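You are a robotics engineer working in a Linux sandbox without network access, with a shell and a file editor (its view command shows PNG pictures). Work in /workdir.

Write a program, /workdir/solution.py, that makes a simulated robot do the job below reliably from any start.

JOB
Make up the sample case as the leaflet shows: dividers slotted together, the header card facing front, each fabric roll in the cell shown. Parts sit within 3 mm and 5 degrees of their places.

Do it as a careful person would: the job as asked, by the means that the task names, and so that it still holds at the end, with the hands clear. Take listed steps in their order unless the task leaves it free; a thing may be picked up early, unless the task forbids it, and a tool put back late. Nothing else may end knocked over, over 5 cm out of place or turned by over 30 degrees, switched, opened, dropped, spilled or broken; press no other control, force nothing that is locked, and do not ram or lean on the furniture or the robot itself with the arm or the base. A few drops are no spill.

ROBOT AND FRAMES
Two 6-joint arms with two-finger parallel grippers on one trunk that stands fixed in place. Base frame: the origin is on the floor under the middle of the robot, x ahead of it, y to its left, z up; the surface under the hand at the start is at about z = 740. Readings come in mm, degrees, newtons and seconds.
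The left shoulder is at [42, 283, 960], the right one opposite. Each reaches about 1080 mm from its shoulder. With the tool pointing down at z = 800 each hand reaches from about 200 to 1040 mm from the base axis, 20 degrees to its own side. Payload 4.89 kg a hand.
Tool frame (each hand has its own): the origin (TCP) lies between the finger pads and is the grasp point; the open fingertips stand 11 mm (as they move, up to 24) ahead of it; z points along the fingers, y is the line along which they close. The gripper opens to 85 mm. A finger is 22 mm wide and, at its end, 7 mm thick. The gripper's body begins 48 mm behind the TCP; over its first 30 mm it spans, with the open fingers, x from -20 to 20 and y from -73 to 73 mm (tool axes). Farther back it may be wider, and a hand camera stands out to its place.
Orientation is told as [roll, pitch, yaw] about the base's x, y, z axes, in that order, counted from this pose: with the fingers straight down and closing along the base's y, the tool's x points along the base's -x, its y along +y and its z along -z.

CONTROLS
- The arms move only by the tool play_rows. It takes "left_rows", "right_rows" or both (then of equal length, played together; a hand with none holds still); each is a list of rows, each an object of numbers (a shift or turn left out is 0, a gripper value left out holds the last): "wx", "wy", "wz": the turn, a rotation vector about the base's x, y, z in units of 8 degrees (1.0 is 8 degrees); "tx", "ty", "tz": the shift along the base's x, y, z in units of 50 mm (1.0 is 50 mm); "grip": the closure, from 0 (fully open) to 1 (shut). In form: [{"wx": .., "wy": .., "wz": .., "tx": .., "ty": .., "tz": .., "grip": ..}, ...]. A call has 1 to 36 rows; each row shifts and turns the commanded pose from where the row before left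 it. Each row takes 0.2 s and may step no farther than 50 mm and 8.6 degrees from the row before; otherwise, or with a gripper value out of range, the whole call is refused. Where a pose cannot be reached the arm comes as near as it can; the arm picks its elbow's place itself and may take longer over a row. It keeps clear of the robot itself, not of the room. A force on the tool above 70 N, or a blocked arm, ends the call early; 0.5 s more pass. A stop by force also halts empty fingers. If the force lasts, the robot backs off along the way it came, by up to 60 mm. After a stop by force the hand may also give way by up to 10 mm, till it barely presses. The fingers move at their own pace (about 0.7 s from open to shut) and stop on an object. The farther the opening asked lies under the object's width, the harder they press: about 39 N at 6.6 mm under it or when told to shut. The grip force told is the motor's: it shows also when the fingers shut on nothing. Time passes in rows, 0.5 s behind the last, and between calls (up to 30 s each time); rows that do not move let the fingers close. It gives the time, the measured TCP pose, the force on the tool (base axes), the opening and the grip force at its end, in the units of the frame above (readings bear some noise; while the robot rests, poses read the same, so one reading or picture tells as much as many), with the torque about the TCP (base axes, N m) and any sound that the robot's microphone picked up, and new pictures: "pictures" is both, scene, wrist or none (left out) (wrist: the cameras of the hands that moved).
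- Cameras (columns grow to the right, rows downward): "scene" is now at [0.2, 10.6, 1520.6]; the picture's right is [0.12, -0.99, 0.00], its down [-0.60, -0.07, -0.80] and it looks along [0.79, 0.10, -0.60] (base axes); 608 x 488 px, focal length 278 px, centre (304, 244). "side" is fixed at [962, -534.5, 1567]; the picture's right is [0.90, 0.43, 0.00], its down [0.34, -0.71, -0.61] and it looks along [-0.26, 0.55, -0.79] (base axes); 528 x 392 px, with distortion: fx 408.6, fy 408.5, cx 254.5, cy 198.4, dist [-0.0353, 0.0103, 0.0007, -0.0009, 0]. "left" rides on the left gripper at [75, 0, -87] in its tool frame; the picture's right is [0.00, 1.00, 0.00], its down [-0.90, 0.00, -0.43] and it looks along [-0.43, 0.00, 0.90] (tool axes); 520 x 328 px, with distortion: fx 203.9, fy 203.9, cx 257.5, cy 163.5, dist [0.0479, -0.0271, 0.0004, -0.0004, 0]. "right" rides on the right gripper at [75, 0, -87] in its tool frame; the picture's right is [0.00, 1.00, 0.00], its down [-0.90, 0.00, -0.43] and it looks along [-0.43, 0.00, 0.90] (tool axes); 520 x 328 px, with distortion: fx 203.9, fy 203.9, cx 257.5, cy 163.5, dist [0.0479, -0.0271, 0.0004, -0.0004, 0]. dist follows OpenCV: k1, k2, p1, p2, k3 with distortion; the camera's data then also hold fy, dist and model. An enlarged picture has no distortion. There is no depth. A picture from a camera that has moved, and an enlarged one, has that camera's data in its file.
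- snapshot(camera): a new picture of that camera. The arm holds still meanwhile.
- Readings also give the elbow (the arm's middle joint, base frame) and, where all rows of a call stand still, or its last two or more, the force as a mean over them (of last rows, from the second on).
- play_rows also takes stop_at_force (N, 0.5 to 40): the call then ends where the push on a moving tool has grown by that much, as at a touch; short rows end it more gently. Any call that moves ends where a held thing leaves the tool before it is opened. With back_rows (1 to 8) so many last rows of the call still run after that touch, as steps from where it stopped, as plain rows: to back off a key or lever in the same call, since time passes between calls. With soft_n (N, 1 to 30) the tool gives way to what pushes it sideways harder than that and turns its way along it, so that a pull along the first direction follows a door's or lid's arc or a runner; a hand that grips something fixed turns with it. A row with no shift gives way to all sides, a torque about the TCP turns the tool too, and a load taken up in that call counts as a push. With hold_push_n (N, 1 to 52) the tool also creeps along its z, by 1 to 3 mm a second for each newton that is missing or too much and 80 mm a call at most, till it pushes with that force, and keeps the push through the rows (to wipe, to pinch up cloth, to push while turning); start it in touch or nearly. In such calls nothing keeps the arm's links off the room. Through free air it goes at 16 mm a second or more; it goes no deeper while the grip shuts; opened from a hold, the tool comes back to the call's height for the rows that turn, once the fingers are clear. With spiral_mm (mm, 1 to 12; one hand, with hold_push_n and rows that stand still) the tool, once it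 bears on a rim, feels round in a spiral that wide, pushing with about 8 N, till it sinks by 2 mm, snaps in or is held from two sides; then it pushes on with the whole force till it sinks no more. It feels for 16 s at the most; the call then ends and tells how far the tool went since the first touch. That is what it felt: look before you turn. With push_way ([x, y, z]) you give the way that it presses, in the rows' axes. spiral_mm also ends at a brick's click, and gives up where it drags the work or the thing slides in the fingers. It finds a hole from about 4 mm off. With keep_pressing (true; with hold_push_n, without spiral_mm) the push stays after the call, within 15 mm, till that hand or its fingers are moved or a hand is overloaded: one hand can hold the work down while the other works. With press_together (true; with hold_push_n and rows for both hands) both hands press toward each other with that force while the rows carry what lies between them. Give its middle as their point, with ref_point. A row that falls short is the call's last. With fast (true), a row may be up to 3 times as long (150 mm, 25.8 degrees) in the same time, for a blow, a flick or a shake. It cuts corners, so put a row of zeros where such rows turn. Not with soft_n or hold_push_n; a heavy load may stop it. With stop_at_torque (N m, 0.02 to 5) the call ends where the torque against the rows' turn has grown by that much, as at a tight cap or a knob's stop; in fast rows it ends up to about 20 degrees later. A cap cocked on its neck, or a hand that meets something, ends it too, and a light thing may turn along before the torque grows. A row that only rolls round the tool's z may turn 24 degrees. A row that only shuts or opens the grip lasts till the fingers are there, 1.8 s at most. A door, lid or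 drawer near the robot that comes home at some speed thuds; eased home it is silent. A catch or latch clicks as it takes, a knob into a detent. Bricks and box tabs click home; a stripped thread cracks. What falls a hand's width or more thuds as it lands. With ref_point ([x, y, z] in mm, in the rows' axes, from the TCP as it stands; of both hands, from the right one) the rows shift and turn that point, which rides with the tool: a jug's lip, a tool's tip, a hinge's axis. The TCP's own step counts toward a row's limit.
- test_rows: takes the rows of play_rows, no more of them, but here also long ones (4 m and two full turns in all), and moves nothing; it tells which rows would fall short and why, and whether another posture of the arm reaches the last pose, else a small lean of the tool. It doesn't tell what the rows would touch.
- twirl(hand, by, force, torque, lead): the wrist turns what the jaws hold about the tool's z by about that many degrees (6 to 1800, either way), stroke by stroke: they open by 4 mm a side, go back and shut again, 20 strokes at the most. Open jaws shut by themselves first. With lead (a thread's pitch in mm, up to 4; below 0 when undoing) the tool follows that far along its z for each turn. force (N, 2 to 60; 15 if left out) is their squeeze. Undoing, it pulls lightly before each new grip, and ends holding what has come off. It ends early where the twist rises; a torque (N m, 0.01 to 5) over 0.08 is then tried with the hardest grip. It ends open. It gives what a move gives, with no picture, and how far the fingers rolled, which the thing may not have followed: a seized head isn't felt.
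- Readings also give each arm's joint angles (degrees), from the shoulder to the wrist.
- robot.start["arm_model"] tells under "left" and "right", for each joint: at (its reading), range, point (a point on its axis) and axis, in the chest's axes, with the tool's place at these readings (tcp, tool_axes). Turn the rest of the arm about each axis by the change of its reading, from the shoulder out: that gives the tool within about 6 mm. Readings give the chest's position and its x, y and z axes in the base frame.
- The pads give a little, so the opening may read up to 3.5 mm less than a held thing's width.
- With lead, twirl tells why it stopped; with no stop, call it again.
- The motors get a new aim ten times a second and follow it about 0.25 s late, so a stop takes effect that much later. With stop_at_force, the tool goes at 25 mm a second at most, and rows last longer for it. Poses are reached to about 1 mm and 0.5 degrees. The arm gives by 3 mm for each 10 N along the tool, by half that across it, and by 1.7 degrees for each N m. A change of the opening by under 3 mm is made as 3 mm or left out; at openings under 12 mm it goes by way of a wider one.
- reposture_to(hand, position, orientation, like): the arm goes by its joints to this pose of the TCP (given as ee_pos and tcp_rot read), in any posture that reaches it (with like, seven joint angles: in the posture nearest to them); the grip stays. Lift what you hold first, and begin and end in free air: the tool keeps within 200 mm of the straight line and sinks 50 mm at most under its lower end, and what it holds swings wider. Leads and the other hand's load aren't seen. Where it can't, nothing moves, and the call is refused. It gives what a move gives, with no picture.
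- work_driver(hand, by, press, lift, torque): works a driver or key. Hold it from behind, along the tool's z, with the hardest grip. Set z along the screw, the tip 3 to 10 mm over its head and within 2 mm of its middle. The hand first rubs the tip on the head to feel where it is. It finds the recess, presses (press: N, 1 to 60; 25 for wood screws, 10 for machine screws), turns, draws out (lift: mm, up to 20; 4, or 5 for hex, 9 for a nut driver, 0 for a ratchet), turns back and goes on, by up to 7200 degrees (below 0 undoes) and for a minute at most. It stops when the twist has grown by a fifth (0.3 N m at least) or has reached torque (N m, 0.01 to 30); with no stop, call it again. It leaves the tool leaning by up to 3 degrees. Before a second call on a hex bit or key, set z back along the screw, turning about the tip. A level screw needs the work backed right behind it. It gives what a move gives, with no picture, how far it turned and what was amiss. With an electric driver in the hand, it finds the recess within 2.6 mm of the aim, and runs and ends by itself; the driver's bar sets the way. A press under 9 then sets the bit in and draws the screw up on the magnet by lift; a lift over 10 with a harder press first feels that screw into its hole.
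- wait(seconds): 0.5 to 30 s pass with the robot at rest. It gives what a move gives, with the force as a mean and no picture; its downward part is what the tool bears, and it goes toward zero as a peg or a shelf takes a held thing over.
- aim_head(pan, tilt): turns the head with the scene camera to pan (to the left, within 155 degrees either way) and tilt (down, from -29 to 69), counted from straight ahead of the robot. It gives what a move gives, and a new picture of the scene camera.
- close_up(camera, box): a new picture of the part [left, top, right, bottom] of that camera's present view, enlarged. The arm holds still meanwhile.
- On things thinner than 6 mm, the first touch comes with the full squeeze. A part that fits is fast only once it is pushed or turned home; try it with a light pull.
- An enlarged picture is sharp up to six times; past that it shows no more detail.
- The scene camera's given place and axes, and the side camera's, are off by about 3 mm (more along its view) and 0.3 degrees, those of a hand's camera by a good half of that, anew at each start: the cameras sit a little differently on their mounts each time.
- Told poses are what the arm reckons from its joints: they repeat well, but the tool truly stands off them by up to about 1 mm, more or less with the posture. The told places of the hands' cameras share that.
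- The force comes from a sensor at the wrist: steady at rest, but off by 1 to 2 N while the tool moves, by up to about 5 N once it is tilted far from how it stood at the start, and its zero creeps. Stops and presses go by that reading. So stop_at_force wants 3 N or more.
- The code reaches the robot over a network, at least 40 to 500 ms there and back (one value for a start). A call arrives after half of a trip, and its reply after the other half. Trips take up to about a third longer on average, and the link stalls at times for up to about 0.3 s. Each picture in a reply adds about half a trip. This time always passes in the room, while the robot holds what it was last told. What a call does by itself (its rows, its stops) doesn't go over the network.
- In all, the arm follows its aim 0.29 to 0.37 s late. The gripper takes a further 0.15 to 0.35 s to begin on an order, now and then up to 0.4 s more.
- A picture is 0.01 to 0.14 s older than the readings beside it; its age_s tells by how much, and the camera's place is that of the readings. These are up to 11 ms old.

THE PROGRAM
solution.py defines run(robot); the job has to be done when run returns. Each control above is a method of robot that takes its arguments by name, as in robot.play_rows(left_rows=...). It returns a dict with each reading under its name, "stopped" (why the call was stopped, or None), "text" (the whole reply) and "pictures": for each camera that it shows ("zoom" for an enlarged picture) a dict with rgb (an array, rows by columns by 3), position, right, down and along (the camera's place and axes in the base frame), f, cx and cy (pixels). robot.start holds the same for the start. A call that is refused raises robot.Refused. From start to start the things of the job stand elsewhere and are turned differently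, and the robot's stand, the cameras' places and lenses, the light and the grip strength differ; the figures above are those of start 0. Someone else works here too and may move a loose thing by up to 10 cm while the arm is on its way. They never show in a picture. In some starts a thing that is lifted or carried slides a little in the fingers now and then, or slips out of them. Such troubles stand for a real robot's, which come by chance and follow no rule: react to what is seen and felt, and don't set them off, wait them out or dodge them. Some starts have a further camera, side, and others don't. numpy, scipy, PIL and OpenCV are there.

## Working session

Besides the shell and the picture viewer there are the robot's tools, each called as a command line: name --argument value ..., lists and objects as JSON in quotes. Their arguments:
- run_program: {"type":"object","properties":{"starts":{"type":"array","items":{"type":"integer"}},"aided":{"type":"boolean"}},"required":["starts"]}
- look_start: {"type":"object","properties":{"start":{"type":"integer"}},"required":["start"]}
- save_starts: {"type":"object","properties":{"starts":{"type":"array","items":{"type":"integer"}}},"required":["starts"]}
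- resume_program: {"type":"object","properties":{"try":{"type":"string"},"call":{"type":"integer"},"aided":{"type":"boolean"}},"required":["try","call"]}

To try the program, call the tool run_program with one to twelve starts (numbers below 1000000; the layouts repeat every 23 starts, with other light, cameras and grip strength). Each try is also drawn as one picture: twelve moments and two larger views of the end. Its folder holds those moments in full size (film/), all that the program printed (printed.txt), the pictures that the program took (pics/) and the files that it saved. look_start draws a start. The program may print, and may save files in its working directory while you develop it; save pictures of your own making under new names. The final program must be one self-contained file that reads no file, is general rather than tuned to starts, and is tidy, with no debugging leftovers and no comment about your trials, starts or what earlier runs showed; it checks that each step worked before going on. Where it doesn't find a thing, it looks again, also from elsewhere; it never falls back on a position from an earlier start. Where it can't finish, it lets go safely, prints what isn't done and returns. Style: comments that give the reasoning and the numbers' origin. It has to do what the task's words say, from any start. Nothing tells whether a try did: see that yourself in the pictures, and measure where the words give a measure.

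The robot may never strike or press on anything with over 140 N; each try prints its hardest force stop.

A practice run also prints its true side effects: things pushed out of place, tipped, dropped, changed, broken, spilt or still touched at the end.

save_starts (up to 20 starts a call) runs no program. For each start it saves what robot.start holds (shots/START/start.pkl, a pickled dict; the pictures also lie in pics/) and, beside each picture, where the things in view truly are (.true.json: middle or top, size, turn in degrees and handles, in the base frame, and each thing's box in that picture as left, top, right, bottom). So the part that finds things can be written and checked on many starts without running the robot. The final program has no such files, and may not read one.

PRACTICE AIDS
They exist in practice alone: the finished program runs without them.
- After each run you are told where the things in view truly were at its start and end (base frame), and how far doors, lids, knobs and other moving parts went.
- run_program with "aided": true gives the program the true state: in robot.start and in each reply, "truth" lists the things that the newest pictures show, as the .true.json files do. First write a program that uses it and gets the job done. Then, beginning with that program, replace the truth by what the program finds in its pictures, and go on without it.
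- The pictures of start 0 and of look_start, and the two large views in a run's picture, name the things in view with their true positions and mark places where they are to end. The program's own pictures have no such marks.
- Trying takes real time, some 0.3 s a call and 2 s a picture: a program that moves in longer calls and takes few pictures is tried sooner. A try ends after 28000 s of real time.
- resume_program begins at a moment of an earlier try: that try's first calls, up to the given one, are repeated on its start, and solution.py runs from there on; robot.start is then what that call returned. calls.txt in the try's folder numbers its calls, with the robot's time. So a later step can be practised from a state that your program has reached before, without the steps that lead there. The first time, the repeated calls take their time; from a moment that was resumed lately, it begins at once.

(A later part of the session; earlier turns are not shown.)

```bash
cd /workdir; ls; wc -l src/*; ls runs | tail -15; ls runs/026_start106; cat runs/026_start106/log.txt | tail -60
```

```text
base0.py
build.sh
cat.py
dv.py
ed.py
lib.py
mont.py
pics
runs
shots
show_truth.py
solution.py
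src
src_v1
start0
t_b88.py
t_block.py
t_bset.py
t_bset2.py
t_cal.py
t_case.py
t_col.py
t_col2.py
t_col3.py
t_fall.py
t_leaf.py
t_leaf0.py
t_leaf1.py
t_plan.py
t_r4.py
t_rack.py
t_s90.py
t_swell.py
t_true.py
t_x.py
tools.py
v
x_card.py
x_check.py
x_dbg.py
x_drop.py
x_exp.py
x_parts.py
x_pdrop.py
x_pshots.py
x_sab.py
   180 src/10_head.py
   250 src/20_view.py
    66 src/30_case.py
    96 src/35_block.py
   156 src/40_rolls.py
    56 src/45_leaflet.py
   201 src/50_arm.py
   181 src/60_plan.py
   778 src/70_job.py
  1964 total
025_start97
025_start98
025_start99
026_start100
026_start102
026_start103
026_start104
026_start105
026_start106
026_start107
026_start108
026_start109
026_start110
026_start111
026_start92
calls.txt
film
film.png
held0.pkl
held1.pkl
inspect.pkl
log.txt
lost.pkl
pics
printed.txt
rack0.pkl
rack1'''.pkl
rack1''.pkl
rack1'.pkl
rack1.pkl
seated1.pkl
seated2''''''.pkl
seated2'''''.pkl
seated2''''.pkl
seated2'''.pkl
seated2''.pkl
seated2'.pkl
seated2.pkl
solution.py
state1.sav
state103.sav
state18.sav
state26.sav
state48.sav
state7.sav
state77.sav
state81.sav
state85.sav
state9.sav
state94.sav
state99.sav
see_case [850.87  52.25   5.22   0.06] [ 0.27  0.05 -0.12] support 0.89 327
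seated long [1.14 1.23] 0.31 48 [0.27 0.71]
seated long [-4.98 43.64] 0.85 47 [0.2  0.29]
PRESSED long [-4.98 43.64] 34.5 [-0.2 -0.9  2.5] 0.0
see_case [850.94  52.23   5.25   0.15] [ 0.07 -0.02  0.03] support 0.82 340
seated long [ 1.53 -1.9 ] 0.25 64 [0.29 0.6 ]
seated long [-4.85 43.83] 0.85 52 [0.18 0.22]
PRESSED long [-4.85 43.83] 34.11 [-1.  -0.6  2.2] 0.0
see_case [850.77  52.32   5.25   0.21] [-0.17  0.09  0.  ] support 0.84 344
seated long [1.01 2.21] 0.2 64 [0.28 0.59]
seated long [-4.86 43.61] 0.85 52 [0.18 0.22]
PRESSED long [-4.86 43.61] 33.95 [-0.6 -1.1  2. ] 0.0
see_case [850.82  52.25   5.25   0.22] [ 0.05 -0.07 -0.01] support 0.78 320
seated long [8.26 3.1 ] 0.09 64 [0.78 1.16]
seated long [16.72 -2.24] 0.12 64 [0.63 0.86]
TROUBLE the long part is not in its place
CALL 77 survey
leaflet [1025.  139.    0.] 0.91 edge 621.68 case [851.82  53.13   5.64  -0.43] 0.94 1.0
block [864.9  268.62  -7.61] 0.78 0.88
spots [0.96, 0.94, 0.93, 0.9, 0.9, 0.9, 0.87, 0.87, 0.84, 0.65, 0.6, 0.6]
CALL 81 step
block [865.2  267.77  -8.05] [ 0.3  -0.84 -0.44] 0.95 0.75
see_case [850.83  52.     5.22   0.15] [-0.99 -1.12 -0.42] support 0.83 303
seated long [-3.24 -7.89] 0.1 50 [1.13 1.73]
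seated long [28.07 36.93] 0.19 47 [0.34 0.58]
TROUBLE the long part is not in its place
CALL 85 survey
leaflet [1025.  133.    0.] 0.86 edge 621.68 case [851.09  52.06   5.44   0.81] 0.9 1.0
block [866.07 266.79  -8.05] 0.78 0.88
spots [0.95, 0.94, 0.93, 0.92, 0.9, 0.88, 0.85, 0.83, 0.54, 0.53, 0.52, 0.52]
fallen [(array([ 957., -191.,  771.]), np.float64(0.94), np.float32(0.88)), (array([ 957., -191.,  771.]), np.float64(0.93), np.float32(0.82))]
rough 5 [ 956.91 -190.96  770.94] 0.23 0.94
fallen [(array([ 952., -189.,  775.]), np.float64(0.96), np.float32(0.75)), (array([ 952., -189.,  775.]), np.float64(0.96), np.float32(0.71)), (array([ 952., -189.,  775.]), np.float64(0.96), 1.0)]
INSPECT 5 [ 951.82 -189.22  774.89] 0.09 0.96
CALL 94 step
block [864.87 267.64  -8.  ] [-1.2   0.85  0.05] 0.96 0.75
see_case [850.65  52.32   5.25   0.18] [-0.44  0.26 -0.19] support 0.83 303
seated long [ 3.68 -8.39] 0.06 50 [1.16 1.76]
seated long [39.02 45.73] 0.23 47 [0.21 0.4 ]
TROUBLE the long part is not in its place
CALL 99 survey
leaflet [1025.  139.    0.] 0.91 edge 621.68 case [851.79  53.09   5.62  -0.39] 0.94 1.0
block [864.9  268.61  -7.61] 0.79 0.88
spots [0.96, 0.94, 0.93, 0.9, 0.9, 0.89, 0.88, 0.86, 0.83, 0.66, 0.61, 0.59]
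CALL 103 step
block [865.   267.98  -8.08] [ 0.1  -0.63 -0.46] 0.97 1.0
see_case [851.03  52.32   5.18   0.28] [-0.76 -0.77 -0.44] support 0.83 304
seated long [ 8.47 11.77] 0.13 47 [0.7 1.9]
seated long [ 8.54 10.78] 0.13 47 [0.7  1.91]
TROUBLE the long part is not in its place
TRUE 5 [  -5.38 -170.94]
TRUE 8 [  -3.89 -312.51]
TRUE 8 [-81.53  -6.58]
TRUE 2 [ 69.33 -99.27]
TRUE 8 [-142.49 -129.74]
TRUE 2 [  36.44 -199.79]
TRUE 8 [ -44.58 -169.42]
TRUE 8 [ -77.5  -258.89]
TRUE 8 [-20.23 -86.23]
CHECK 588282888 {'long ': (9.7, 90), 'cross': (194.9, 0), 'heade': (198.6, 5), 'fabri': (312.6, 0)}
```

```bash
cd /workdir; cat src/70_job.py
```

```text
# ---------------------------------------------------------------- the job

LOW = TABLE + ROLL_H + 15                          # what is carried stays above the rolls
HIGH = SLOT_FLOOR + SIZE['card'][1] + 18           # and an empty hand above the card
ROLLS_AREA = np.array([820.0, -100.0, TABLE + ROLL_H])     # the middle of the mat's right half
# Of the 3 mm that a part may be off, a quarter is left for the error of measuring.
TOLERANCE = 2.25


def calibrate(views, fits):
    """A hand camera's mount, and the case's pose, from fits of the case in pictures
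    that were taken with the wrist turned different ways.  The priors are the errors
    that the task gives for the mount and for each pose of the arm."""
    def misses(x):
        found = [x[3:9] / (2, 2, 2, 0.2, 0.2, 0.2), x[9:] / 0.4]
        for view, fit, shift in zip(views, fits, x[9:].reshape(-1, 3)):
            view.remount(x[3:9])
            points = CASE_EDGES.at(x[:3]).points + shift
            off = ((view.project(points) - fit.pixels) * fit.normals).sum(1) * view.mm_per_pixel(points)
            found.append(off[fit.good])
        return np.concatenate(found)

    x = least_squares(misses, np.append(fits[0].value[:3], np.zeros(6 + 3 * len(views)))).x
    say('shifts', x[9:])
    if min(fit.support for fit in fits) < 0.6 or np.abs(x[9:]).max() > 1.5:
        raise Trouble('the case moved while it was looked at')
    return x[3:9], np.append(x[:3], 0.0)


class Job:
    def __init__(self, robot):
        self.robot = robot
        self.left, self.right = Arm(robot, 'left'), Arm(robot, 'right')
        self.head = View(robot.aim_head(pan=0, tilt=42)['pictures']['scene'])
        self.scene_shift = None                    # the head camera's error, once a hand has looked too
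        self.edge = self.case = self.block = self.leaflet = None
        self.colours = None                        # of the roll that belongs in each cell
        self.racked = []                           # the block's slots that still hold a part
        self.lifted = set()                        # the slots whose part has been out of them
        self.fitted = []                           # the seats that are done
        self.rolls = {}                            # cell: where its roll is, while it isn't done
        self.filled = []                           # the cells that are done
        self.troubles = 0                          # since the last step that worked
        self.pulled = 0.0                          # how far the block has been drawn in

    # ------------------------------------------------------------ moving about

    def things(self, without=None):
        """All that a hand could hit or that could hide something."""
        found = case_boxes(self.case) + block_boxes(self.block, self.racked) + [leaflet_box(self.leaflet)]
        return found + self.contents(without) + [roll for cell, roll in self.rolls.items() if cell != without]

    def contents(self, without=None):
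        return ([seat_box(self.case, seat) for seat in self.fitted if seat != without]
                + [self.home(cell) for cell in self.filled if cell != without])

    def tall_things(self):
        """All but the case and its dividers, on which a roll may have fallen."""
        cards = [seat_box(self.case, seat) for seat in self.fitted if seat[0] == 'card']
        return cards + [self.home(cell) for cell in self.filled] + list(self.rolls.values()) + [leaflet_box(self.leaflet)]

    def home(self, cell):
        return Roll.standing(placed(self.case, CELLS[cell]), FLOOR)

    def travel(self, arm, goal, gap=None):
        """Up, across and down, with the other arm out of the way.  A load goes no
        higher than it must, so that little happens if it slips."""
        if np.linalg.norm((goal - arm.aim)[:2]) < 12 and np.abs(goal - arm.aim)[3:].max() < 8:
            return arm.move(goal, gap=gap)
        if goal[0] != PARKED[arm.side][0]:
            self.park(self.right if arm is self.left else self.left)
        points = np.vstack([hand_skin(PICK_GAP, 12.0)] + ([arm.load] if arm.held else []))
        for level in np.linspace(LOW, HIGH, 5) if arm.held else [HIGH]:
            ends = [shifted(pose, max(level - pose[2] - (points @ tool_axes(pose)[2]).min(), 0.0) * UP)
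                    for pose in (arm.aim, goal)]
            if level == HIGH or all(clearance(drawn_in(arm.side, pose), points, self.things()) > 9
                                    for pose in between(*ends, 12.0)):
                return arm.move(*ends, goal, gap=gap)

    def park(self, arm):
        if np.linalg.norm(arm.pose[:3] - PARKED[arm.side]) > 10:
            self.travel(arm, tool_pose(PARKED[arm.side], 0.0))

    def let_go(self, arm):
        """Sets a load that can't be put in its place down on what is under it."""
        if arm.held:
            arm.feel((TABLE - arm.aim[2]) * UP)
            arm.open(arm.gap + 16)

    # ------------------------------------------------------------ looking

    def vantages(self, point, radius):
        """Pictures of a part of the table: the head's, then each hand's from high up.
        When a step has failed twice, the head may have misled it, and a hand looks first."""
        point = np.array(point, float)
        hands = sorted((self.left, self.right), key=lambda arm: np.linalg.norm(point - SHOULDER[arm.side]))
        for arm in [None] + hands if self.troubles != 2 else [hands[0], None, hands[1]]:
            yield self.look_down(arm, point, radius, 1080.0) if arm else self.look_from_head(point, radius)

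    def look_from_head(self, point, radius):
        self.park(self.left)
        self.park(self.right)
        view = View(zoom(self.robot, 'scene', self.head, point, radius))
        if self.scene_shift is not None:
            view.remount(np.append(view.told_axes @ self.scene_shift, np.zeros(3)))
        return view

    def look_down(self, arm, point, radius, height, blockers=()):
        # The camera stands 75 mm behind the fingers and looks 25 degrees forward.
        outward = heading(point - SHOULDER[arm.side])
        above = tool_pose((*(point - (0.75 * height - 680) * way(outward))[:2], height), outward)
        self.travel(arm, drawn_in(arm.side, above, 20.0), gap=85.0)
        return arm.look(point, radius, blockers)

    def survey(self):
        """Finds everything on the table afresh."""
        self.racked = [slot for seat, slot in zip(SEATS, TAKEN_FROM) if seat not in self.fitted]
        for view in self.vantages((800, 20, RIM), 440):
            self.edge = find_table_edge(view) if self.edge is None else self.edge
            leaflet, clearness = find_leaflet(view, np.array([1080.0, -50.0]), 300)
            if clearness > 0.65:
                self.leaflet = leaflet
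            # The card hides the lip, so the case's way round is then known only from before.
            fit = find_case(view, np.array([800.0, 30.0]), 260,
                            self.case[2] + np.arange(-42.0, 43.0, 3.0) if self.fitted else ALL_ROUND)
            say('leaflet', self.leaflet, clearness, 'edge', self.edge, 'case', fit.value, fit.support, fit.wood)
            if self.leaflet is not None and fit.support > (0.5 if self.filled else 0.7):
                self.case = fit.value
                break
        else:
            raise Trouble('the case or the leaflet is not to be seen')
        for view in self.vantages((800, 270, RIM), 260) if self.racked else ():
            fit = self.fit_block(view, np.array([800.0, 270.0]), 230, np.arange(-70.0, 71.0, 2.0))
            say('block', fit.value, fit.support, fit.agree)
            if fit.support > 0.55:
                self.block = fit.value
                break
        else:
            if self.racked:
                raise Trouble('the block is not to be seen')
        if self.colours is None:
            self.read_leaflet()
        else:
            self.find_rolls()

    def standing_rolls(self, view):
        """The rolls that stand on the table in this picture, and their colours."""
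        spots = spot_rolls(view, ROLLS_AREA, 380)
        say('spots', [round(s, 2) for _, s in spots[:12]])
        rolls = [roll for roll, score in spots
                 if score > 0.7 and drag_room(self.case[:2], self.case[2], roll.middle[None, :2])[0] > 10]
        return rolls, np.array([roll_colour(view, roll) for roll in rolls])

    def read_leaflet(self):
        """Gives each cell the roll whose colour is most like that of its disc."""
        for view in self.vantages(ROLLS_AREA, 320):
            rolls, colours = self.standing_rolls(view)
            if len(rolls) >= len(CELLS):
                break
        else:
            raise Trouble('a roll is not to be seen')
        for view in self.vantages(placed(self.leaflet, on_sheet(*DISCS[4])), 220):
            leaflet = find_leaflet(view, placed(self.leaflet, on_sheet(*DISCS[4])), 40)[0]
            view.blockers += case_boxes(self.case) + block_boxes(self.block, self.racked) + rolls
            discs = disc_colours(view, leaflet)
            # One hidden disc gets the roll that is left over.
            cost = np.array([np.zeros(len(rolls)) if d is None else tint_distance(colours, d) for d in discs])
            cells, chosen = linear_sum_assignment(cost)
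            say('discs', cost[cells, chosen], np.sort(cost, 1)[:, 1])
            if sum(d is None for d in discs) <= 1 and cost[cells, chosen].max() < 0.45:
                self.colours, self.rolls = colours[chosen], {cell: rolls[k] for cell, k in enumerate(chosen)}
                return
        raise Trouble("the leaflet's plan can't be read")

    def find_rolls(self):
        """Finds the rolls that aren't done, by their colours.  One that does not
        stand where it stood before is then looked at from near by."""
        before, self.rolls = self.rolls, {}
        for view in self.vantages(ROLLS_AREA, 380):
            missing = [cell for cell in FILL_ORDER if cell not in self.filled and cell not in self.rolls]
            seen = {}
            for roll, colour in zip(*self.standing_rolls(view)):
                misfits = tint_distance(self.colours, colour)
                if misfits.min() < 0.25 and colour.any():      # no two rolls are more alike than that
                    seen.setdefault(int(misfits.argmin()), roll)
            for cell in set(missing) & set(seen) & set(before):
                if np.linalg.norm(seen[cell].middle - before[cell].middle) < 12:
                    self.rolls[cell] = seen[cell]
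            hand = view.blockers
            for cell in (cell for cell in missing if cell not in self.rolls):
                view.blockers = hand + self.tall_things()
                roll, support = ((seen[cell], 1.0) if cell in seen else
                                 find_fallen_roll(view, self.colours[cell], ROLLS_AREA, 380, self.case))
                say('rough', cell, roll.middle, roll.tilt, support)
                keep('lost', view, self.left, colour=self.colours[cell], case=self.case)
                if support > 0.5:
                    self.inspect_roll(cell, roll.middle)
            if len(self.rolls) + len(self.filled) == len(CELLS):
                return
        raise Trouble('a roll is not to be seen')

    def inspect_roll(self, cell, near):
        """Measures from above how a roll has come to rest."""
        arm = self.right if near[1] < 200 else self.left
        view = self.look_down(arm, near, 100, 960.0, self.tall_things())
        keep('inspect', view, arm, colour=self.colours[cell], case=self.case, near=near)
        roll, support = find_fallen_roll(view, self.colours[cell], near, 80, self.case)
        say('INSPECT', cell, roll.middle, roll.tilt, support)
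        if support < 0.6:
            return
        roll = Roll(roll.middle, UP if roll.tilt < 8 else roll.axis * np.sign(roll.axis[2]))
        inside = drag_room(self.case[:2], self.case[2], roll.middle[None, :2])[0] < 0
        if not roll.tilt and roll.top[2] < FLOOR + ROLL_H + 6:
            roll = Roll.standing(roll.middle, FLOOR if inside else TABLE)
        if np.linalg.norm(roll.middle - self.home(cell).middle) < 6:
            self.filled.append(cell)
        else:
            self.rolls[cell] = roll

    def over_case(self, arm, turned=0.0):
        """Takes a hand to where its camera sees all of the case."""
        yaw = heading(origin_of(self.case) - SHOULDER[arm.side]) + turned
        pose = tool_pose(placed(self.case, (0, 0, 940.0)) - 15 * way(yaw), yaw)
        self.travel(arm, drawn_in(arm.side, pose, 8.0), gap=85.0)

    def see_case(self, arm, blockers=()):
        """Measures the case from where the hand is, and gives the picture."""
        tall = [thing for thing in self.contents() if isinstance(thing, Roll) or thing.half[2] > 30]
        view = arm.look(placed(self.case, (0, 0, RIM)), 130, tall + list(blockers))
        dividers = sum((seat_edges(seat) for seat in self.fitted if seat[0] != 'card'), Edges())

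        def refined(guess):
            return fit_case(view, guess, more=dividers, height=0.1 if arm.calibrated else 2.0)

        fit = refined(self.case)
        if fit.support < 0.8:
            near = find_case(view, self.case, 20, self.case[2] + np.arange(-6.0, 7.0, 2.0))
            fit = max(fit, refined(near.value), key=lambda fit: fit.support)
        say('see_case', fit.value, fit.value[:3] - self.case[:3], 'support', fit.support, fit.good.sum())
        if fit.support < 0.65 or fit.error[:2].max() > 0.3:
            keep('moved', view, arm, case=self.case)
            fit = find_case(arm.look(blockers=blockers), self.case, 130, self.case[2] + np.arange(-45.0, 46.0, 3.0))
            self.case = fit.value if fit.support > 0.5 else self.case
            raise Trouble('the case is not where it was')
        self.case = fit.value
        return view

    def first_look(self):
        """Sets the head's camera right by the left hand's view of the case."""
        seen = self.case
        self.over_case(self.left)
        fit = find_case(self.left.look(placed(seen, (0, 0, RIM)), 150), seen, 24)
        say('first', fit.value, fit.value - seen, fit.support)
        if fit.support < 0.7:
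            raise Trouble('the case is not where it was seen')
        self.case = fit.value
        middle = placed(self.case[:3], (CELL_X[1], 0, RIM))
        self.scene_shift = middle - placed(seen, (CELL_X[1], 0, RIM))
        # An error in the head's height had moved everything along its line of sight.
        sight = middle - self.head.eye
        shift = self.scene_shift - self.scene_shift[2] / sight[2] * sight
        self.edge, self.block, self.leaflet = self.edge + shift[0], self.block + shift, self.leaflet + shift
        self.rolls = {cell: Roll(roll.middle + shift, roll.axis) for cell, roll in self.rolls.items()}

    def calibrate(self, arm):
        views, fits = [], []
        for turned in np.array([135.0, 45.0, -45.0, -135.0]) * (-1 if arm is self.left else 1):
            self.over_case(arm, turned)
< truncated lines 271-491 >
...         if nearest != slot:
                return arm.open(22.0)
        elif len(self.racked) == 1 and self.pulled > 10:
            self.slide_block(-self.pulled)
        self.racked.remove(slot)
        self.lifted.add(slot)
        try:
            arm.move(shifted(arm.aim, 25 * UP), step=12.0)
            self.seat_part(seat)
        except Trouble:
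            if arm.held:
                self.rack_part(slot)
            raise
        arm.open(22.0)
        self.press_home(seat)

    def part_heights(self, seat):
        """How far each end of a part in the case stands too high.  That shows from aside."""
        arm, (kind, x, y, turned) = self.left, seat
        aside = (0, -80 * np.sign(y), 0) if y else (-80, 0, 0)
        top = placed(self.case, np.add((x, y, FLOOR + SIZE[kind][1] + 55), aside))
        self.travel(arm, part_grip(kind, top, self.case[2] + turned))
        view = self.see_case(arm)
        view.blockers = arm.outline() + [seat_box(self.case, s) for s in self.fitted if s[0] == 'card' != kind]
        edges = seat_edges(seat)
        share = (edges.points - (x, y, 0)) @ way(turned) / SIZE[kind][0] + 0.5

        def model(heights):
            raised = edges.points + np.outer(heights[0] + share * (heights[1] - heights[0]), UP)
            return Edges(raised, edges.along, edges.inward).at(self.case)

        # The card's slot keeps it level, and one of its edges may be lost against the leaflet.
        levels, enough = np.arange(0.0, 41.0, 8.0), 0.45 if kind == 'card' else 0.7
        raised = zip(levels, levels) if kind == 'card' else itertools.product(levels, levels)
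        keep(f'seated{len(self.fitted)}', view, arm, case=self.case)
        for guesses in ([(0.0, 0.0), (7.0, 7.0)], raised):
            fit = max((Fit(view, model, guess, (6.0, 6.0), (3.0, 1.5, 1.0)) for guess in guesses),
                      key=lambda fit: fit.support - 0.003 * np.abs(fit.value).max())
            say('seated', kind, fit.value, fit.support, fit.seen.sum(), fit.error)
            if fit.support > enough:
                return fit.value
        return None

    def press_home(self, seat):
        """Sees that a part sits on the case's floor, and presses it down if not."""
        kind, x, y, turned = seat
        self.fitted.append(seat)
        for attempt in range(4):
            heights = self.part_heights(seat)
            if heights is not None and heights.max() < TOLERANCE:
                return
            if heights is None or attempt == 3:
                break
            along = 0.3 * SIZE[kind][0] * np.clip((heights[1] - heights[0]) / 2, -1, 1) * way(turned)
            top = placed(self.case, along + (x, y, FLOOR + SIZE[kind][1]))
            # Leaning fingers touch with a corner, 8 mm from their middle.
            lean = CARD_TILT if kind == 'card' else 0.0
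            grip = tip_pose(top + 8 * abs(np.sin(np.radians(lean))) * UP, self.case[2] + turned, lean, 0.0)
            above = shifted(grip, (heights.max() + 12) * UP)
            arm = self.left if reaches('left', above, 3.0) else self.right
            self.travel(arm, above, gap=0.0)
            arm.feel(-(heights.max() + 18) * UP, 12.0 + 4 * attempt, 3.0)
            say('PRESSED', kind, heights, arm.pose[2] - grip[2], arm.force, arm.gap)
            # The touch measures the height too, and is not misled by a part's lean.
            if abs(heights[1] - heights[0]) < 2 and abs(arm.pose[2] - grip[2]) < TOLERANCE:
                return arm.move(shifted(arm.aim, 40 * UP))
        self.fitted.remove(seat)
        raise Trouble(f'the {kind} part is not in its place')

    # ------------------------------------------------------------ the rolls

    def plan_roll(self, cell):
        """The room that the hand has, the arm, its grip on the roll, and its yaw
        against the case's in the cell.  The lean must be the same in both places."""
        things, home, best = self.things(cell), self.home(cell), (-99.0,)
        if any(roll.distance(home.skin(8.0)).min() < -4 for other, roll in self.rolls.items() if other != cell):
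            return best
        for arm, lean in itertools.product((self.right, self.left), LEANS):
            ends = [roll_grip(home.top, self.case[2] + yaw, lean) for yaw in CELL_YAWS]
            ends = [pose for pose in ends if reaches(arm.side, shifted(pose, (ROLL_H + 8) * UP), 0.0)]
            there, end = roomiest(arm.side, ends, RELEASE_GAP, things, 4.0)
            if there > best[0]:
                here, grip = roomiest(arm.side, free_grips(arm.side, self.rolls[cell], lean), PICK_GAP, things)
                if min(here, there) > best[0] + 0.5:
                    best = (min(here, there), arm, grip, end[5] - self.case[2])
            if best[0] >= 4:
                break
        return best

    def take_roll(self, cell, arm, grip):
        expected = self.rolls[cell]
        self.travel(arm, drawn_in(arm.side, shifted(grip, 45 * UP)), gap=PICK_GAP)
        view = arm.look(expected.middle + 10 * UP, 60, self.things(cell))
        keep(f'pick{cell}', view, arm, top=expected.top, axis=expected.axis)
        if expected.tilt or expected.top[2] > FLOOR + ROLL_H:
            roll, support = fit_roll(view, expected, 4.0, 5.0, (6.0, 4.0, 2.5, 1.5, 1.0))
        else:
            roll, support = fit_roll(view, spot_rolls(view, expected.top, 24, expected.top[2] - ROLL_H)[0][0])
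        shift = roll.middle - expected.middle
        same = np.linalg.norm(shift) < 12 if expected.tilt else looks_like(view, roll, self.colours[cell])
        say('roll', cell, arm.side, grip[3:], 'fit', shift, support)
        if support < 0.55 or not same:
            raise Trouble('a roll is not where it was')
        # Round a fallen roll the hand may have little room, so it feels all of its way.
        arm.move(shifted(grip, shift + (45 if expected.tilt else 22) * UP))
        if arm.feel_to(shifted(grip, shift)) > 4:
            raise Trouble('the fingers met the top of a roll')
        arm.close(roll, 2 * ROLL_R, PICK_GAP)
        # The other rolls were seen in the same picture as this one, and share its error.
        self.rolls = {other: Roll(roll.middle + shift * (1, 1, 0), roll.axis)
                      for other, roll in self.rolls.items() if other != cell}
        arm.move(shifted(arm.aim, 20 * UP), step=12.0)

    def set_down(self, arm, cell, near, lean, room=None):
        """Puts the held roll on a free spot of the table, in reach of the right hand.
        `room` tells how far spots are from what has to stay free."""
        spots, things = Plan(near, 300.0, 16.0).at(TABLE + ROLL_R).reshape(-1, 3), self.things()
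        free = np.min([thing.distance(spots) for thing in things], 0) - ROLL_R
        free = np.minimum(free, room(spots[:, :2]) if room else free)
        good = (free > 35) & (spots[:, 0] > self.edge + 60) & (np.abs(spots[:, 1]) < 380) & (slack('right', spots) > 0)
        for spot in sorted(spots[good], key=lambda spot: np.linalg.norm(spot - near))[:200:2]:
            roll = Roll.standing(spot)
            if lean == CROSSWISE:                  # it must lie so that it can then be stood up
                roll = Roll(spot, way(heading(spot - SHOULDER['right']) + 35))
                if roomiest('right', free_grips('right', roll, 45.0), PICK_GAP, things)[0] < 7:
                    continue
            spare, grip = roomiest(arm.side, free_grips(arm.side, roll, lean), PICK_GAP + 8, things)
            if spare > 6:
                self.travel(arm, shifted(grip, 22 * UP))
                arm.feel(-30 * UP)
                arm.open(PICK_GAP + 8)
                self.rolls[cell] = roll
                return arm.move(shifted(arm.aim, 45 * UP), step=20.0)
        raise Trouble('there is no room to set a roll down')

    def set_aside(self, cell, room=None, least=1.5):
        """Puts a roll somewhere else, if the fingers have at `least` this room round it."""
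        roll, things = self.rolls[cell], self.things(cell)
        for leans in (ALL_LEANS, (CROSSWISE,) if roll.tilt else ()):
            ways = [(*roomiest(arm.side, free_grips(arm.side, roll, lean), PICK_GAP, things), arm, lean)
                    for arm, lean in itertools.product((self.right, self.left), leans)]
            spare, grip, arm, lean = max(ways, key=lambda way: min(way[0], 6.0), default=(-99.0,) * 4)
            if spare > least:
                say('ASIDE', cell, spare, arm.side, grip, lean)
                self.take_roll(cell, arm, grip)
                self.set_down(arm, cell, roll.middle, lean, room)
                return True
        return False

    def seat_roll(self, cell, arm, lean, turned):
        """Carries the held roll to its cell, sees how it hangs, and lowers it in."""
        for _ in range(3):
            shown = self.home(cell).top + (ROLL_H + 18) * UP
            hover = roll_grip(shown, self.case[2] + turned, lean)
            self.travel(arm, hover)
            shown = Roll(shown + (arm.pose - hover)[:3] - ROLL_H / 2 * UP)
            view = arm.look(shown.middle - 3 * UP, 52)
            keep(f'rheld{cell}', view, arm, top=shown.top)
            held, support = fit_roll(view, shown, 5.0, 5.0, (6.0, 4.0, 2.5, 1.5, 1.0))
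            say('held', (held.middle - shown.middle) @ turn('z', hover[5]), held.tilt, support)
            if support < 0.55:
                raise Trouble('the held roll does not show')
            self.see_case(arm, [held])
            # The roll can only have tilted about the line along which the fingers close.
            tilt = np.degrees(np.arcsin(held.axis @ way(hover[5])))
            lean = -arm.pose[4] + tilt if abs(tilt) > 1.5 else lean
            home = tool_pose(self.home(cell).middle, self.case[2] + turned, lean)
            home = shifted(home, -tool_axes(home) @ ((held.middle - arm.pose[:3]) @ tool_axes(arm.pose)))
            ready = shifted(home, (RIM + 4 - FLOOR) * UP)
            arm.move(shifted(home, (ROLL_H + 8) * UP), ready, step=15.0)
            arm.settle(ready)
            if arm.feel(-12 * UP, 5.0, 2.0) < 2:
                arm.feel((home[2] - 1 - arm.aim[2]) * UP, 5.0, 3.0)
            say('inserted', arm.pose - home, arm.force)
            if arm.pose[2] - home[2] < 10:
                return
        raise Trouble('a roll does not go into its cell')

    def check_roll(self, view, arm, cell):
        """Takes a cell off the list of those done unless its roll stands in its middle."""
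        view.blockers = arm.outline() + self.things(cell)
        roll, support = fit_roll(view, self.home(cell))
        off = (roll.middle - self.home(cell).middle)[:2]
        say('set', cell, off @ turn('z', self.case[2])[:2, :2], support, tint_distance(roll_colour(view, roll), self.colours[cell]))
        if support < 0.55 or not looks_like(view, roll, self.colours[cell]):
            self.filled.remove(cell)
            raise Trouble('a roll is not in its cell')
        if np.linalg.norm(off) > TOLERANCE:
            say('OFF', cell)
            self.filled.remove(cell)
            self.rolls[cell] = Roll.standing(roll.middle, FLOOR)

    def fill_cell(self, cell, arm, grip, turned):
        origin = self.rolls[cell].middle
        self.take_roll(cell, arm, grip)
        try:
            self.seat_roll(cell, arm, -grip[4], turned)
        except Trouble:
            if arm.held:
                self.set_down(arm, cell, origin, -grip[4])
            raise
        arm.open(RELEASE_GAP)
        self.filled.append(cell)
        arm.move(shifted(arm.aim, 50 * UP), step=20.0)
        self.check_roll(self.see_case(arm), arm, cell)

    def next_roll(self):
        """Deals with the first roll round which the fingers have room; those that have
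        fallen come first.  At a pinch the fingers may brush a neighbour."""
        order = sorted(self.rolls, key=lambda cell: (not self.rolls[cell].tilt and self.rolls[cell].top[2] < FLOOR + ROLL_H,
                                                     FILL_ORDER.index(cell)))
        for least, cell in itertools.product((1.5, -2.5), order):
            if self.rolls[cell].tilt:
                if self.set_aside(cell, least=least):
                    return
                continue
            room, *plan = self.plan_roll(cell)
            say('plan', cell, room)
            if room > least:
                return self.fill_cell(cell, *plan)
        if self.case_is_workable():
            raise Trouble('there is no room for the fingers round a roll')
        self.drag_case()

    # ------------------------------------------------------------ the whole

    def step(self):
        """Does the next thing that is due.  Gives whether the job is done."""
        if self.scene_shift is None:
            self.first_look()
        elif not self.filled and not self.case_is_workable():
            self.drag_case()
        elif not self.left.calibrated:
            self.calibrate(self.left)
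        elif len(self.fitted) < len(SEATS):
            self.fit_part(SEATS[len(self.fitted)], TAKEN_FROM[len(self.fitted)])
        elif not self.right.calibrated:
            self.calibrate(self.right)
        elif self.rolls:
            self.next_roll()
        else:
            self.over_case(self.right)
            view = self.see_case(self.right)
            keep('final', view, self.right, case=self.case)
            for cell in list(self.filled):
                self.check_roll(view, self.right, cell)
            return not self.rolls
        return False

    def do(self):
        """Step by step; after a trouble everything is looked at again.  Without
        troubles the job takes 19 steps."""
        for steps in range(60):
            try:
                if self.troubles or not steps:
                    self.let_go(self.left)
                    self.let_go(self.right)
                    self.survey()
                if self.step():
                    return
                self.troubles = 0
            except (Trouble, self.robot.Refused) as trouble:
                say('TROUBLE', trouble)
                self.troubles += 1
                if self.troubles > 3:
                    raise
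        raise Trouble('it takes too many tries')

    def undone(self):
        parts = [PART_NAMES[seat[0]] for seat in SEATS if seat not in self.fitted]
        cells = [f'row {cell // 3 + 1} column {cell % 3 + 1}' for cell in range(len(CELLS)) if cell not in self.filled]
        return ', '.join(parts + [f'the roll for {cell}' for cell in cells]) or 'the last check'


def run(robot):
    job = Job(robot)
    try:
        job.do()
        print('The case is made up.')
    except (Trouble, robot.Refused) as trouble:
        print(f'Stopped, as {trouble}.  Not done: {job.undone()}.')
    for arm in (job.left, job.right):
        try:
            job.let_go(arm)
            job.park(arm)
        except (Trouble, robot.Refused) as trouble:
            print(f'The {arm.side} hand is not parked, as {trouble}.')
    summary(job)
```

```bash
cd /workdir; sed -n 268,495p src/70_job.py
```

```text
        views, fits = [], []
        for turned in np.array([135.0, 45.0, -45.0, -135.0]) * (-1 if arm is self.left else 1):
            self.over_case(arm, turned)
            views.append(arm.look(placed(self.case, (0, 0, RIM)), 125, self.contents()))
            near = find_case(views[-1], self.case, 12, self.case[2] + np.arange(-2.0, 3.0, 2.0))
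            fits.append(fit_case(views[-1], near.value))
        arm.mount, self.case = calibrate(views, fits)
        arm.mat, arm.calibrated = views[1].mat_colour(), True
        say('mount', arm.side, arm.mount, self.case, [round(fit.support, 2) for fit in fits])

    # ------------------------------------------------------------ the case

    def block_room(self):
        """The outline of the room that the block needs, with its way in and back."""
        pull = block_pull(self.block, self.racked)
        return outline(self.block, (-BLOCK_X - pull, -80), (BLOCK_X + self.pulled, 80)), pull

    def case_is_workable(self):
        marks, pull = self.block_room()
        return (abs(wrap(self.case[2])) < 35 and case_slack(self.case[:2], self.case[2]) >= 3
                and (not pull or drag_room(self.case[:2], self.case[2], marks).min() > 3))

    def plan_drag(self):
        """The arm, the wall, the case's poses and the hand's for a drag.  The
        hand leans only where it needs the reach."""
        fixed = np.vstack([self.block_room()[0], outline(self.leaflet, (0, -SHEET[0] / 2), (10, SHEET[0] / 2))])
        rolls = np.array([roll.middle[:2] for roll in self.rolls.values()]).reshape(-1, 2)
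        tall = block_boxes(self.block, self.racked) + [leaflet_box(self.leaflet)]
        points = hand_skin(WALL_GAP, 8.0)
        for lean, arm in itertools.product((0.0, -25.0, 25.0), (self.left, self.right)):
            for wall, route in case_routes(self.case, fixed, rolls, self.edge, arm.side, lean):
                for turned in (0.0, 180.0, -180.0, 360.0, -360.0):
                    poses = [wall_grip(pose, (*wall[:2], wall[2] + turned), -lean if turned % 360 else lean)
                             for pose in route]
                    if (all(reaches(arm.side, pose, 2.0) and clearance(pose, points, tall) > 5 for pose in poses)
                            and clearance(poses[0], points, self.contents()) > 2):
                        return arm, wall, route, poses
        raise Trouble('there is no room to bring the case within reach')

    def drag_case(self):
        """Draws the case, by a wall, to where it faces the robot within reach."""
        arm, wall, route, poses = self.plan_drag()
        say('route', arm.side, wall, route[0], route[-1], len(route), poses[0])

        def room(marks):
            return np.min([drag_room(pose[:2], pose[2], marks, wall) for pose in route], 0) - ROLL_R

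        for cell, roll in list(self.rolls.items()):
            if room(roll.middle[None, :2])[0] < 4 or clearance(poses[0], hand_skin(WALL_GAP, 8.0), [roll]) < 3:
                say('ASIDE', cell)
                if not self.set_aside(cell, room):
                    raise Trouble("a roll stands in the case's way")
                return
        self.travel(arm, drawn_in(arm.side, shifted(poses[0], 70 * UP)), gap=WALL_GAP)
        self.see_case(arm)
        if np.linalg.norm(self.case[:2] - route[0][:2]) > 6:
            raise Trouble('the case has been moved')
        arm.move(shifted(poses[0], 25 * UP))
        if arm.feel(-25 * UP, 8.0) > 3:
            raise Trouble('the fingers met the rim')
        arm.close(case_boxes(self.case)[0], CASE_Y - INNER_Y, WALL_GAP)
        try:
            # The lattice's corners are rounded off, and a row is half a step.
            smooth = ndimage.uniform_filter1d(np.array(poses[:1] + poses + poses[-1:]), 3, axis=0, mode='nearest')
            arm.play([pose for a, b in zip(smooth, smooth[1:]) for pose in between(a, b, 12.0, 7.0)])
        finally:
            arm.open(WALL_GAP)
        self.case = np.array([*route[-1][:2], wrap(route[-1][2]), 0.0])
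        arm.move(shifted(arm.aim, 70 * UP))
        self.see_case(arm)

    # ------------------------------------------------------------ the flat parts

    def slot_grip(self, slot):
        kind, x = RACKED[slot]
        return part_grip(kind, placed(self.block, (x, 0.0, racked_top(slot)[2])), self.block[2] + 90)

    def fit_block(self, view, middle, half, yaws):
        """A part that has been lifted before may be back in its slot, or gone."""
        fillings = {tuple(self.racked), tuple(slot for slot in self.racked if slot not in self.lifted)}
        return max((find_block(view, slots, middle, half, yaws) for slots in fillings),
                   key=lambda fit: fit.support * fit.agree)

    def see_block(self, slot):
        """Measures the block from above one of its slots, and gives the picture."""
        view = self.left.look(placed(self.block, racked_top(slot) + (0, -20, 0)), 110)
        fit = self.fit_block(view, self.block, 24, self.block[2] + np.arange(-4.0, 5.0, 2.0))
        say('block', fit.value, fit.value - self.block, fit.support, fit.agree)
        keep(f'rack{slot}', view, self.left, block=fit.value)
        if fit.support < 0.5:
            raise Trouble('the block is not where it was')
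        self.block = fit.value
        return view

    def take_part(self, slot):
        """Grips the part that stands in this slot of the block, and gives whether there is one."""
        arm, kind = self.left, RACKED[slot][0]
        # The card leans in its slot: the fingers open wider and set it upright.
        gap = 34.0 if kind == 'card' else 22.0
        self.travel(arm, drawn_in('left', shifted(self.slot_grip(slot), 45 * UP)), gap=gap)
        if not part_shows(self.see_block(slot), self.block, slot):
            if slot not in self.lifted:
                raise Trouble(f'{PART_NAMES[kind]} is not in its slot')
            return False
        arm.move(shifted(self.slot_grip(slot), 22 * UP))
        if arm.feel(-22 * UP) > 4:
            raise Trouble(f'the fingers met the top of the {kind} part')
        arm.close(racked_box(self.block, slot), THICK, gap)
        return True

    def slide_block(self, pull):
        """Moves the block toward the robot by the part that the hand holds."""
        self.left.move(shifted(self.left.aim, -pull * way(self.block[2])), step=12.0)
        self.pulled += pull
        self.block = self.block - pull * way(self.block[2])

    def lower_part(self, kind, home, depth, asides):
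        """Feeds the held part into a slot `depth` deep, in which the hand's pose is
        to be `home`.  `asides` are the offsets across the slot for each try."""
        arm, along, across = self.left, way(home[5]), way(home[5] + 90)
        arm.move(shifted(home, (depth + 20) * UP))
        # A part that has slid down in the fingers gets there that much sooner.
        ready = depth + 5 if arm.feel(-15 * UP) < 1.5 else arm.pose[2] - home[2] + 5
        nudge = step = 0.0
        for aside in asides:
            arm.move(np.array([*arm.aim[:2], home[2] + ready, *arm.aim[3:]]), step=12.0)
            arm.settle(shifted(home, nudge * along + aside * across + ready * UP))
            nudge, force, torque = (arm.pose - home)[:3] @ along, arm.force, arm.torque
            say('low hover', (arm.pose - home)[:3] @ turn('z', home[5]), (arm.pose - home)[3:])
            # A groove's flare takes a firm push; the card would only turn in the fingers.
            if arm.feel(-14 * UP, 6.0 if kind == 'card' else 12.0, 2.0) < 2:
                arm.feel((home[2] - 1 - arm.aim[2]) * UP, 14.0, 3.0)
                if arm.pose[2] - home[2] < min(depth - 6, PART_DEPTH - 2):
                    say(kind, 'inserted', (arm.pose - home)[:3] @ turn('z', home[5]), arm.force)
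                    return
                # One that jams this far in has turned in the fingers: the block sets it level again.
                if arm.pose[2] - home[2] < depth - 14:
                    say(kind, 'BLOCKED deep', (arm.pose - home)[:3] @ turn('z', home[5]))
                    break
            # The torque tells which end is caught.  The steps away from it are
            # smaller than the play in the slot, and are halved on turning back.
            if arm.force[2] - force[2] < 4:
                arm.play([shifted(arm.aim, -1.8 * UP)])
            force, torque = arm.force - force, arm.torque - torque
            caught = 1000 * torque @ np.cross(along, UP) - (SIZE[kind][1] + 8) * force @ along
            say(kind, 'BLOCKED', (arm.pose - home)[:3] @ turn('z', home[5]), force @ turn('z', home[5]), torque @ turn('z', home[5]), caught / max(force[2], 0.1))
            step = -np.sign(caught) * (1.2 if step * caught <= 0 else max(abs(step) / 2, 0.5))
            nudge += step
        arm.move(shifted(arm.aim, (home[2] + depth + 20 - arm.aim[2]) * UP), step=12.0)
        raise Trouble(f'the {kind} part does not go in')

    def lower_card(self, home):
        """The card's slot has no flare and only 1 mm of play at each end, so the
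        card goes in by its left corner first.  The lip behind the slot leads that
        corner in, and the slot's end then leads the other."""
        arm, corner = self.left, placed(self.case, (CARD_X, SIZE['card'][0] / 2, FLOOR))

        def pose(back, left, height, tilt):
            """The hand's, with the corner so far from its place at the slot's mouth."""
            return shifted(pitched(home, corner, tilt), turn('z', self.case[2]) @ (back, left, RIM - FLOOR + height))

        arm.move(pose(-3.0, -3.5, 20.0, 6.0))
        # A card that has slid down in the fingers gets there that much sooner.
        left = arm.feel(-15 * UP)
        slid = 0.0 if left < 1.5 else left + 5
        for margin in (3.5, 5.5, 7.5):
            arm.move(pose(-3.0, -margin, slid + 5, 6.0), step=12.0)
            arm.settle(arm.aim)
            arm.move(pose(2.5, -margin, slid + 5, 6.0), step=2.0)
            rest = [arm.feel(-9 * UP, 4.0, 2.0)]
            if rest[-1] < 2:
                arm.move(pose(1.0, margin - 1.5, slid - 4, 6.0), step=2.0)
                say('card at end', (arm.pose - arm.aim), arm.force, arm.torque)
                rest.append(arm.feel_to(pose(0.0, margin - 1.5, slid - 9, 0.0), 5.0, 2.0))
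            if rest[-1] < 2:
                say('card upright', (arm.pose - arm.aim), arm.force, arm.torque)
                arm.feel_to(shifted(home, turn('z', self.case[2]) @ (0.0, margin - 3.0, -1.0)), 14.0, 3.0)
                if arm.pose[2] - home[2] < PART_DEPTH - 2:
                    say('card inserted', (arm.pose - home)[:3] @ turn('z', home[5]), (arm.pose - home)[3:], arm.force, rest)
                    return
            say('card BLOCKED', rest, (arm.pose - home)[:3] @ turn('z', home[5]), arm.force, arm.torque)
            arm.move(np.array([*arm.aim[:2], pose(0.0, 0.0, slid + 5, 6.0)[2], *arm.aim[3:]]), step=12.0)
        arm.move(shifted(arm.aim, 25 * UP), step=12.0)
        raise Trouble('the card does not go in')

    def seat_part(self, seat):
        """Carries the held part to the case, sees how it hangs, and slots it in."""
        arm, (kind, x, y, turned) = self.left, seat
        length, height = SIZE[kind]
        # Held a little to one side, the part's end shows against the mat.
        shown = placed(self.case, (x, y, RIM + 26 + height)) - 15 * way(self.case[2] + turned)
        hover = part_grip(kind, shown, self.case[2] + turned)
        self.travel(arm, hover)
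        self.see_case(arm)
        shown, yaw = shown + (arm.pose - hover)[:3], arm.pose[5]
        view = arm.look(shown - (length / 2 - 20) * way(yaw), 42)
        view.blockers = []
        keep(f'held{len(self.fitted)}', view, arm, top=shown)
        real, real_yaw = held_part(view, kind, shown, yaw)
        say('held', kind, (real - shown) @ turn('z', yaw), real_yaw - yaw)
        home = part_grip(kind, placed(self.case, (x, y, FLOOR + height)), self.case[2] + turned + yaw - real_yaw)
        if kind == 'card':
            return self.lower_card(shifted(home, shown - real))
        self.lower_part(kind, shifted(home, shown - real), RIM - FLOOR, [0.0] * 6 + [0.8, -0.8])

    def rack_part(self, slot):
        """Puts the held part back into the block."""
        self.travel(self.left, shifted(self.slot_grip(slot), 45 * UP))
        self.see_block(slot)
        self.lower_part(RACKED[slot][0], self.slot_grip(slot), BLOCK_TOP - SLOT_FLOOR,
                        (0.0, 0.8, -0.8, 1.6, -1.6, 2.4, -2.4))
        self.left.open(22.0)

    def fit_part(self, seat, slot):
        arm = self.left
        # The block is drawn in by its nearest part, and pushed back by its last.
        pull, nearest = block_pull(self.block, self.racked), min(self.racked)
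        if not self.take_part(nearest if pull else slot):
            # It has slipped from the fingers before, perhaps into its place.
            self.racked.remove(slot)
            return self.press_home(seat)
        if pull:
            self.slide_block(pull + 5)
            if nearest != slot:
                return arm.open(22.0)
        elif len(self.racked) == 1 and self.pulled > 10:
            self.slide_block(-self.pulled)
        self.racked.remove(slot)
```

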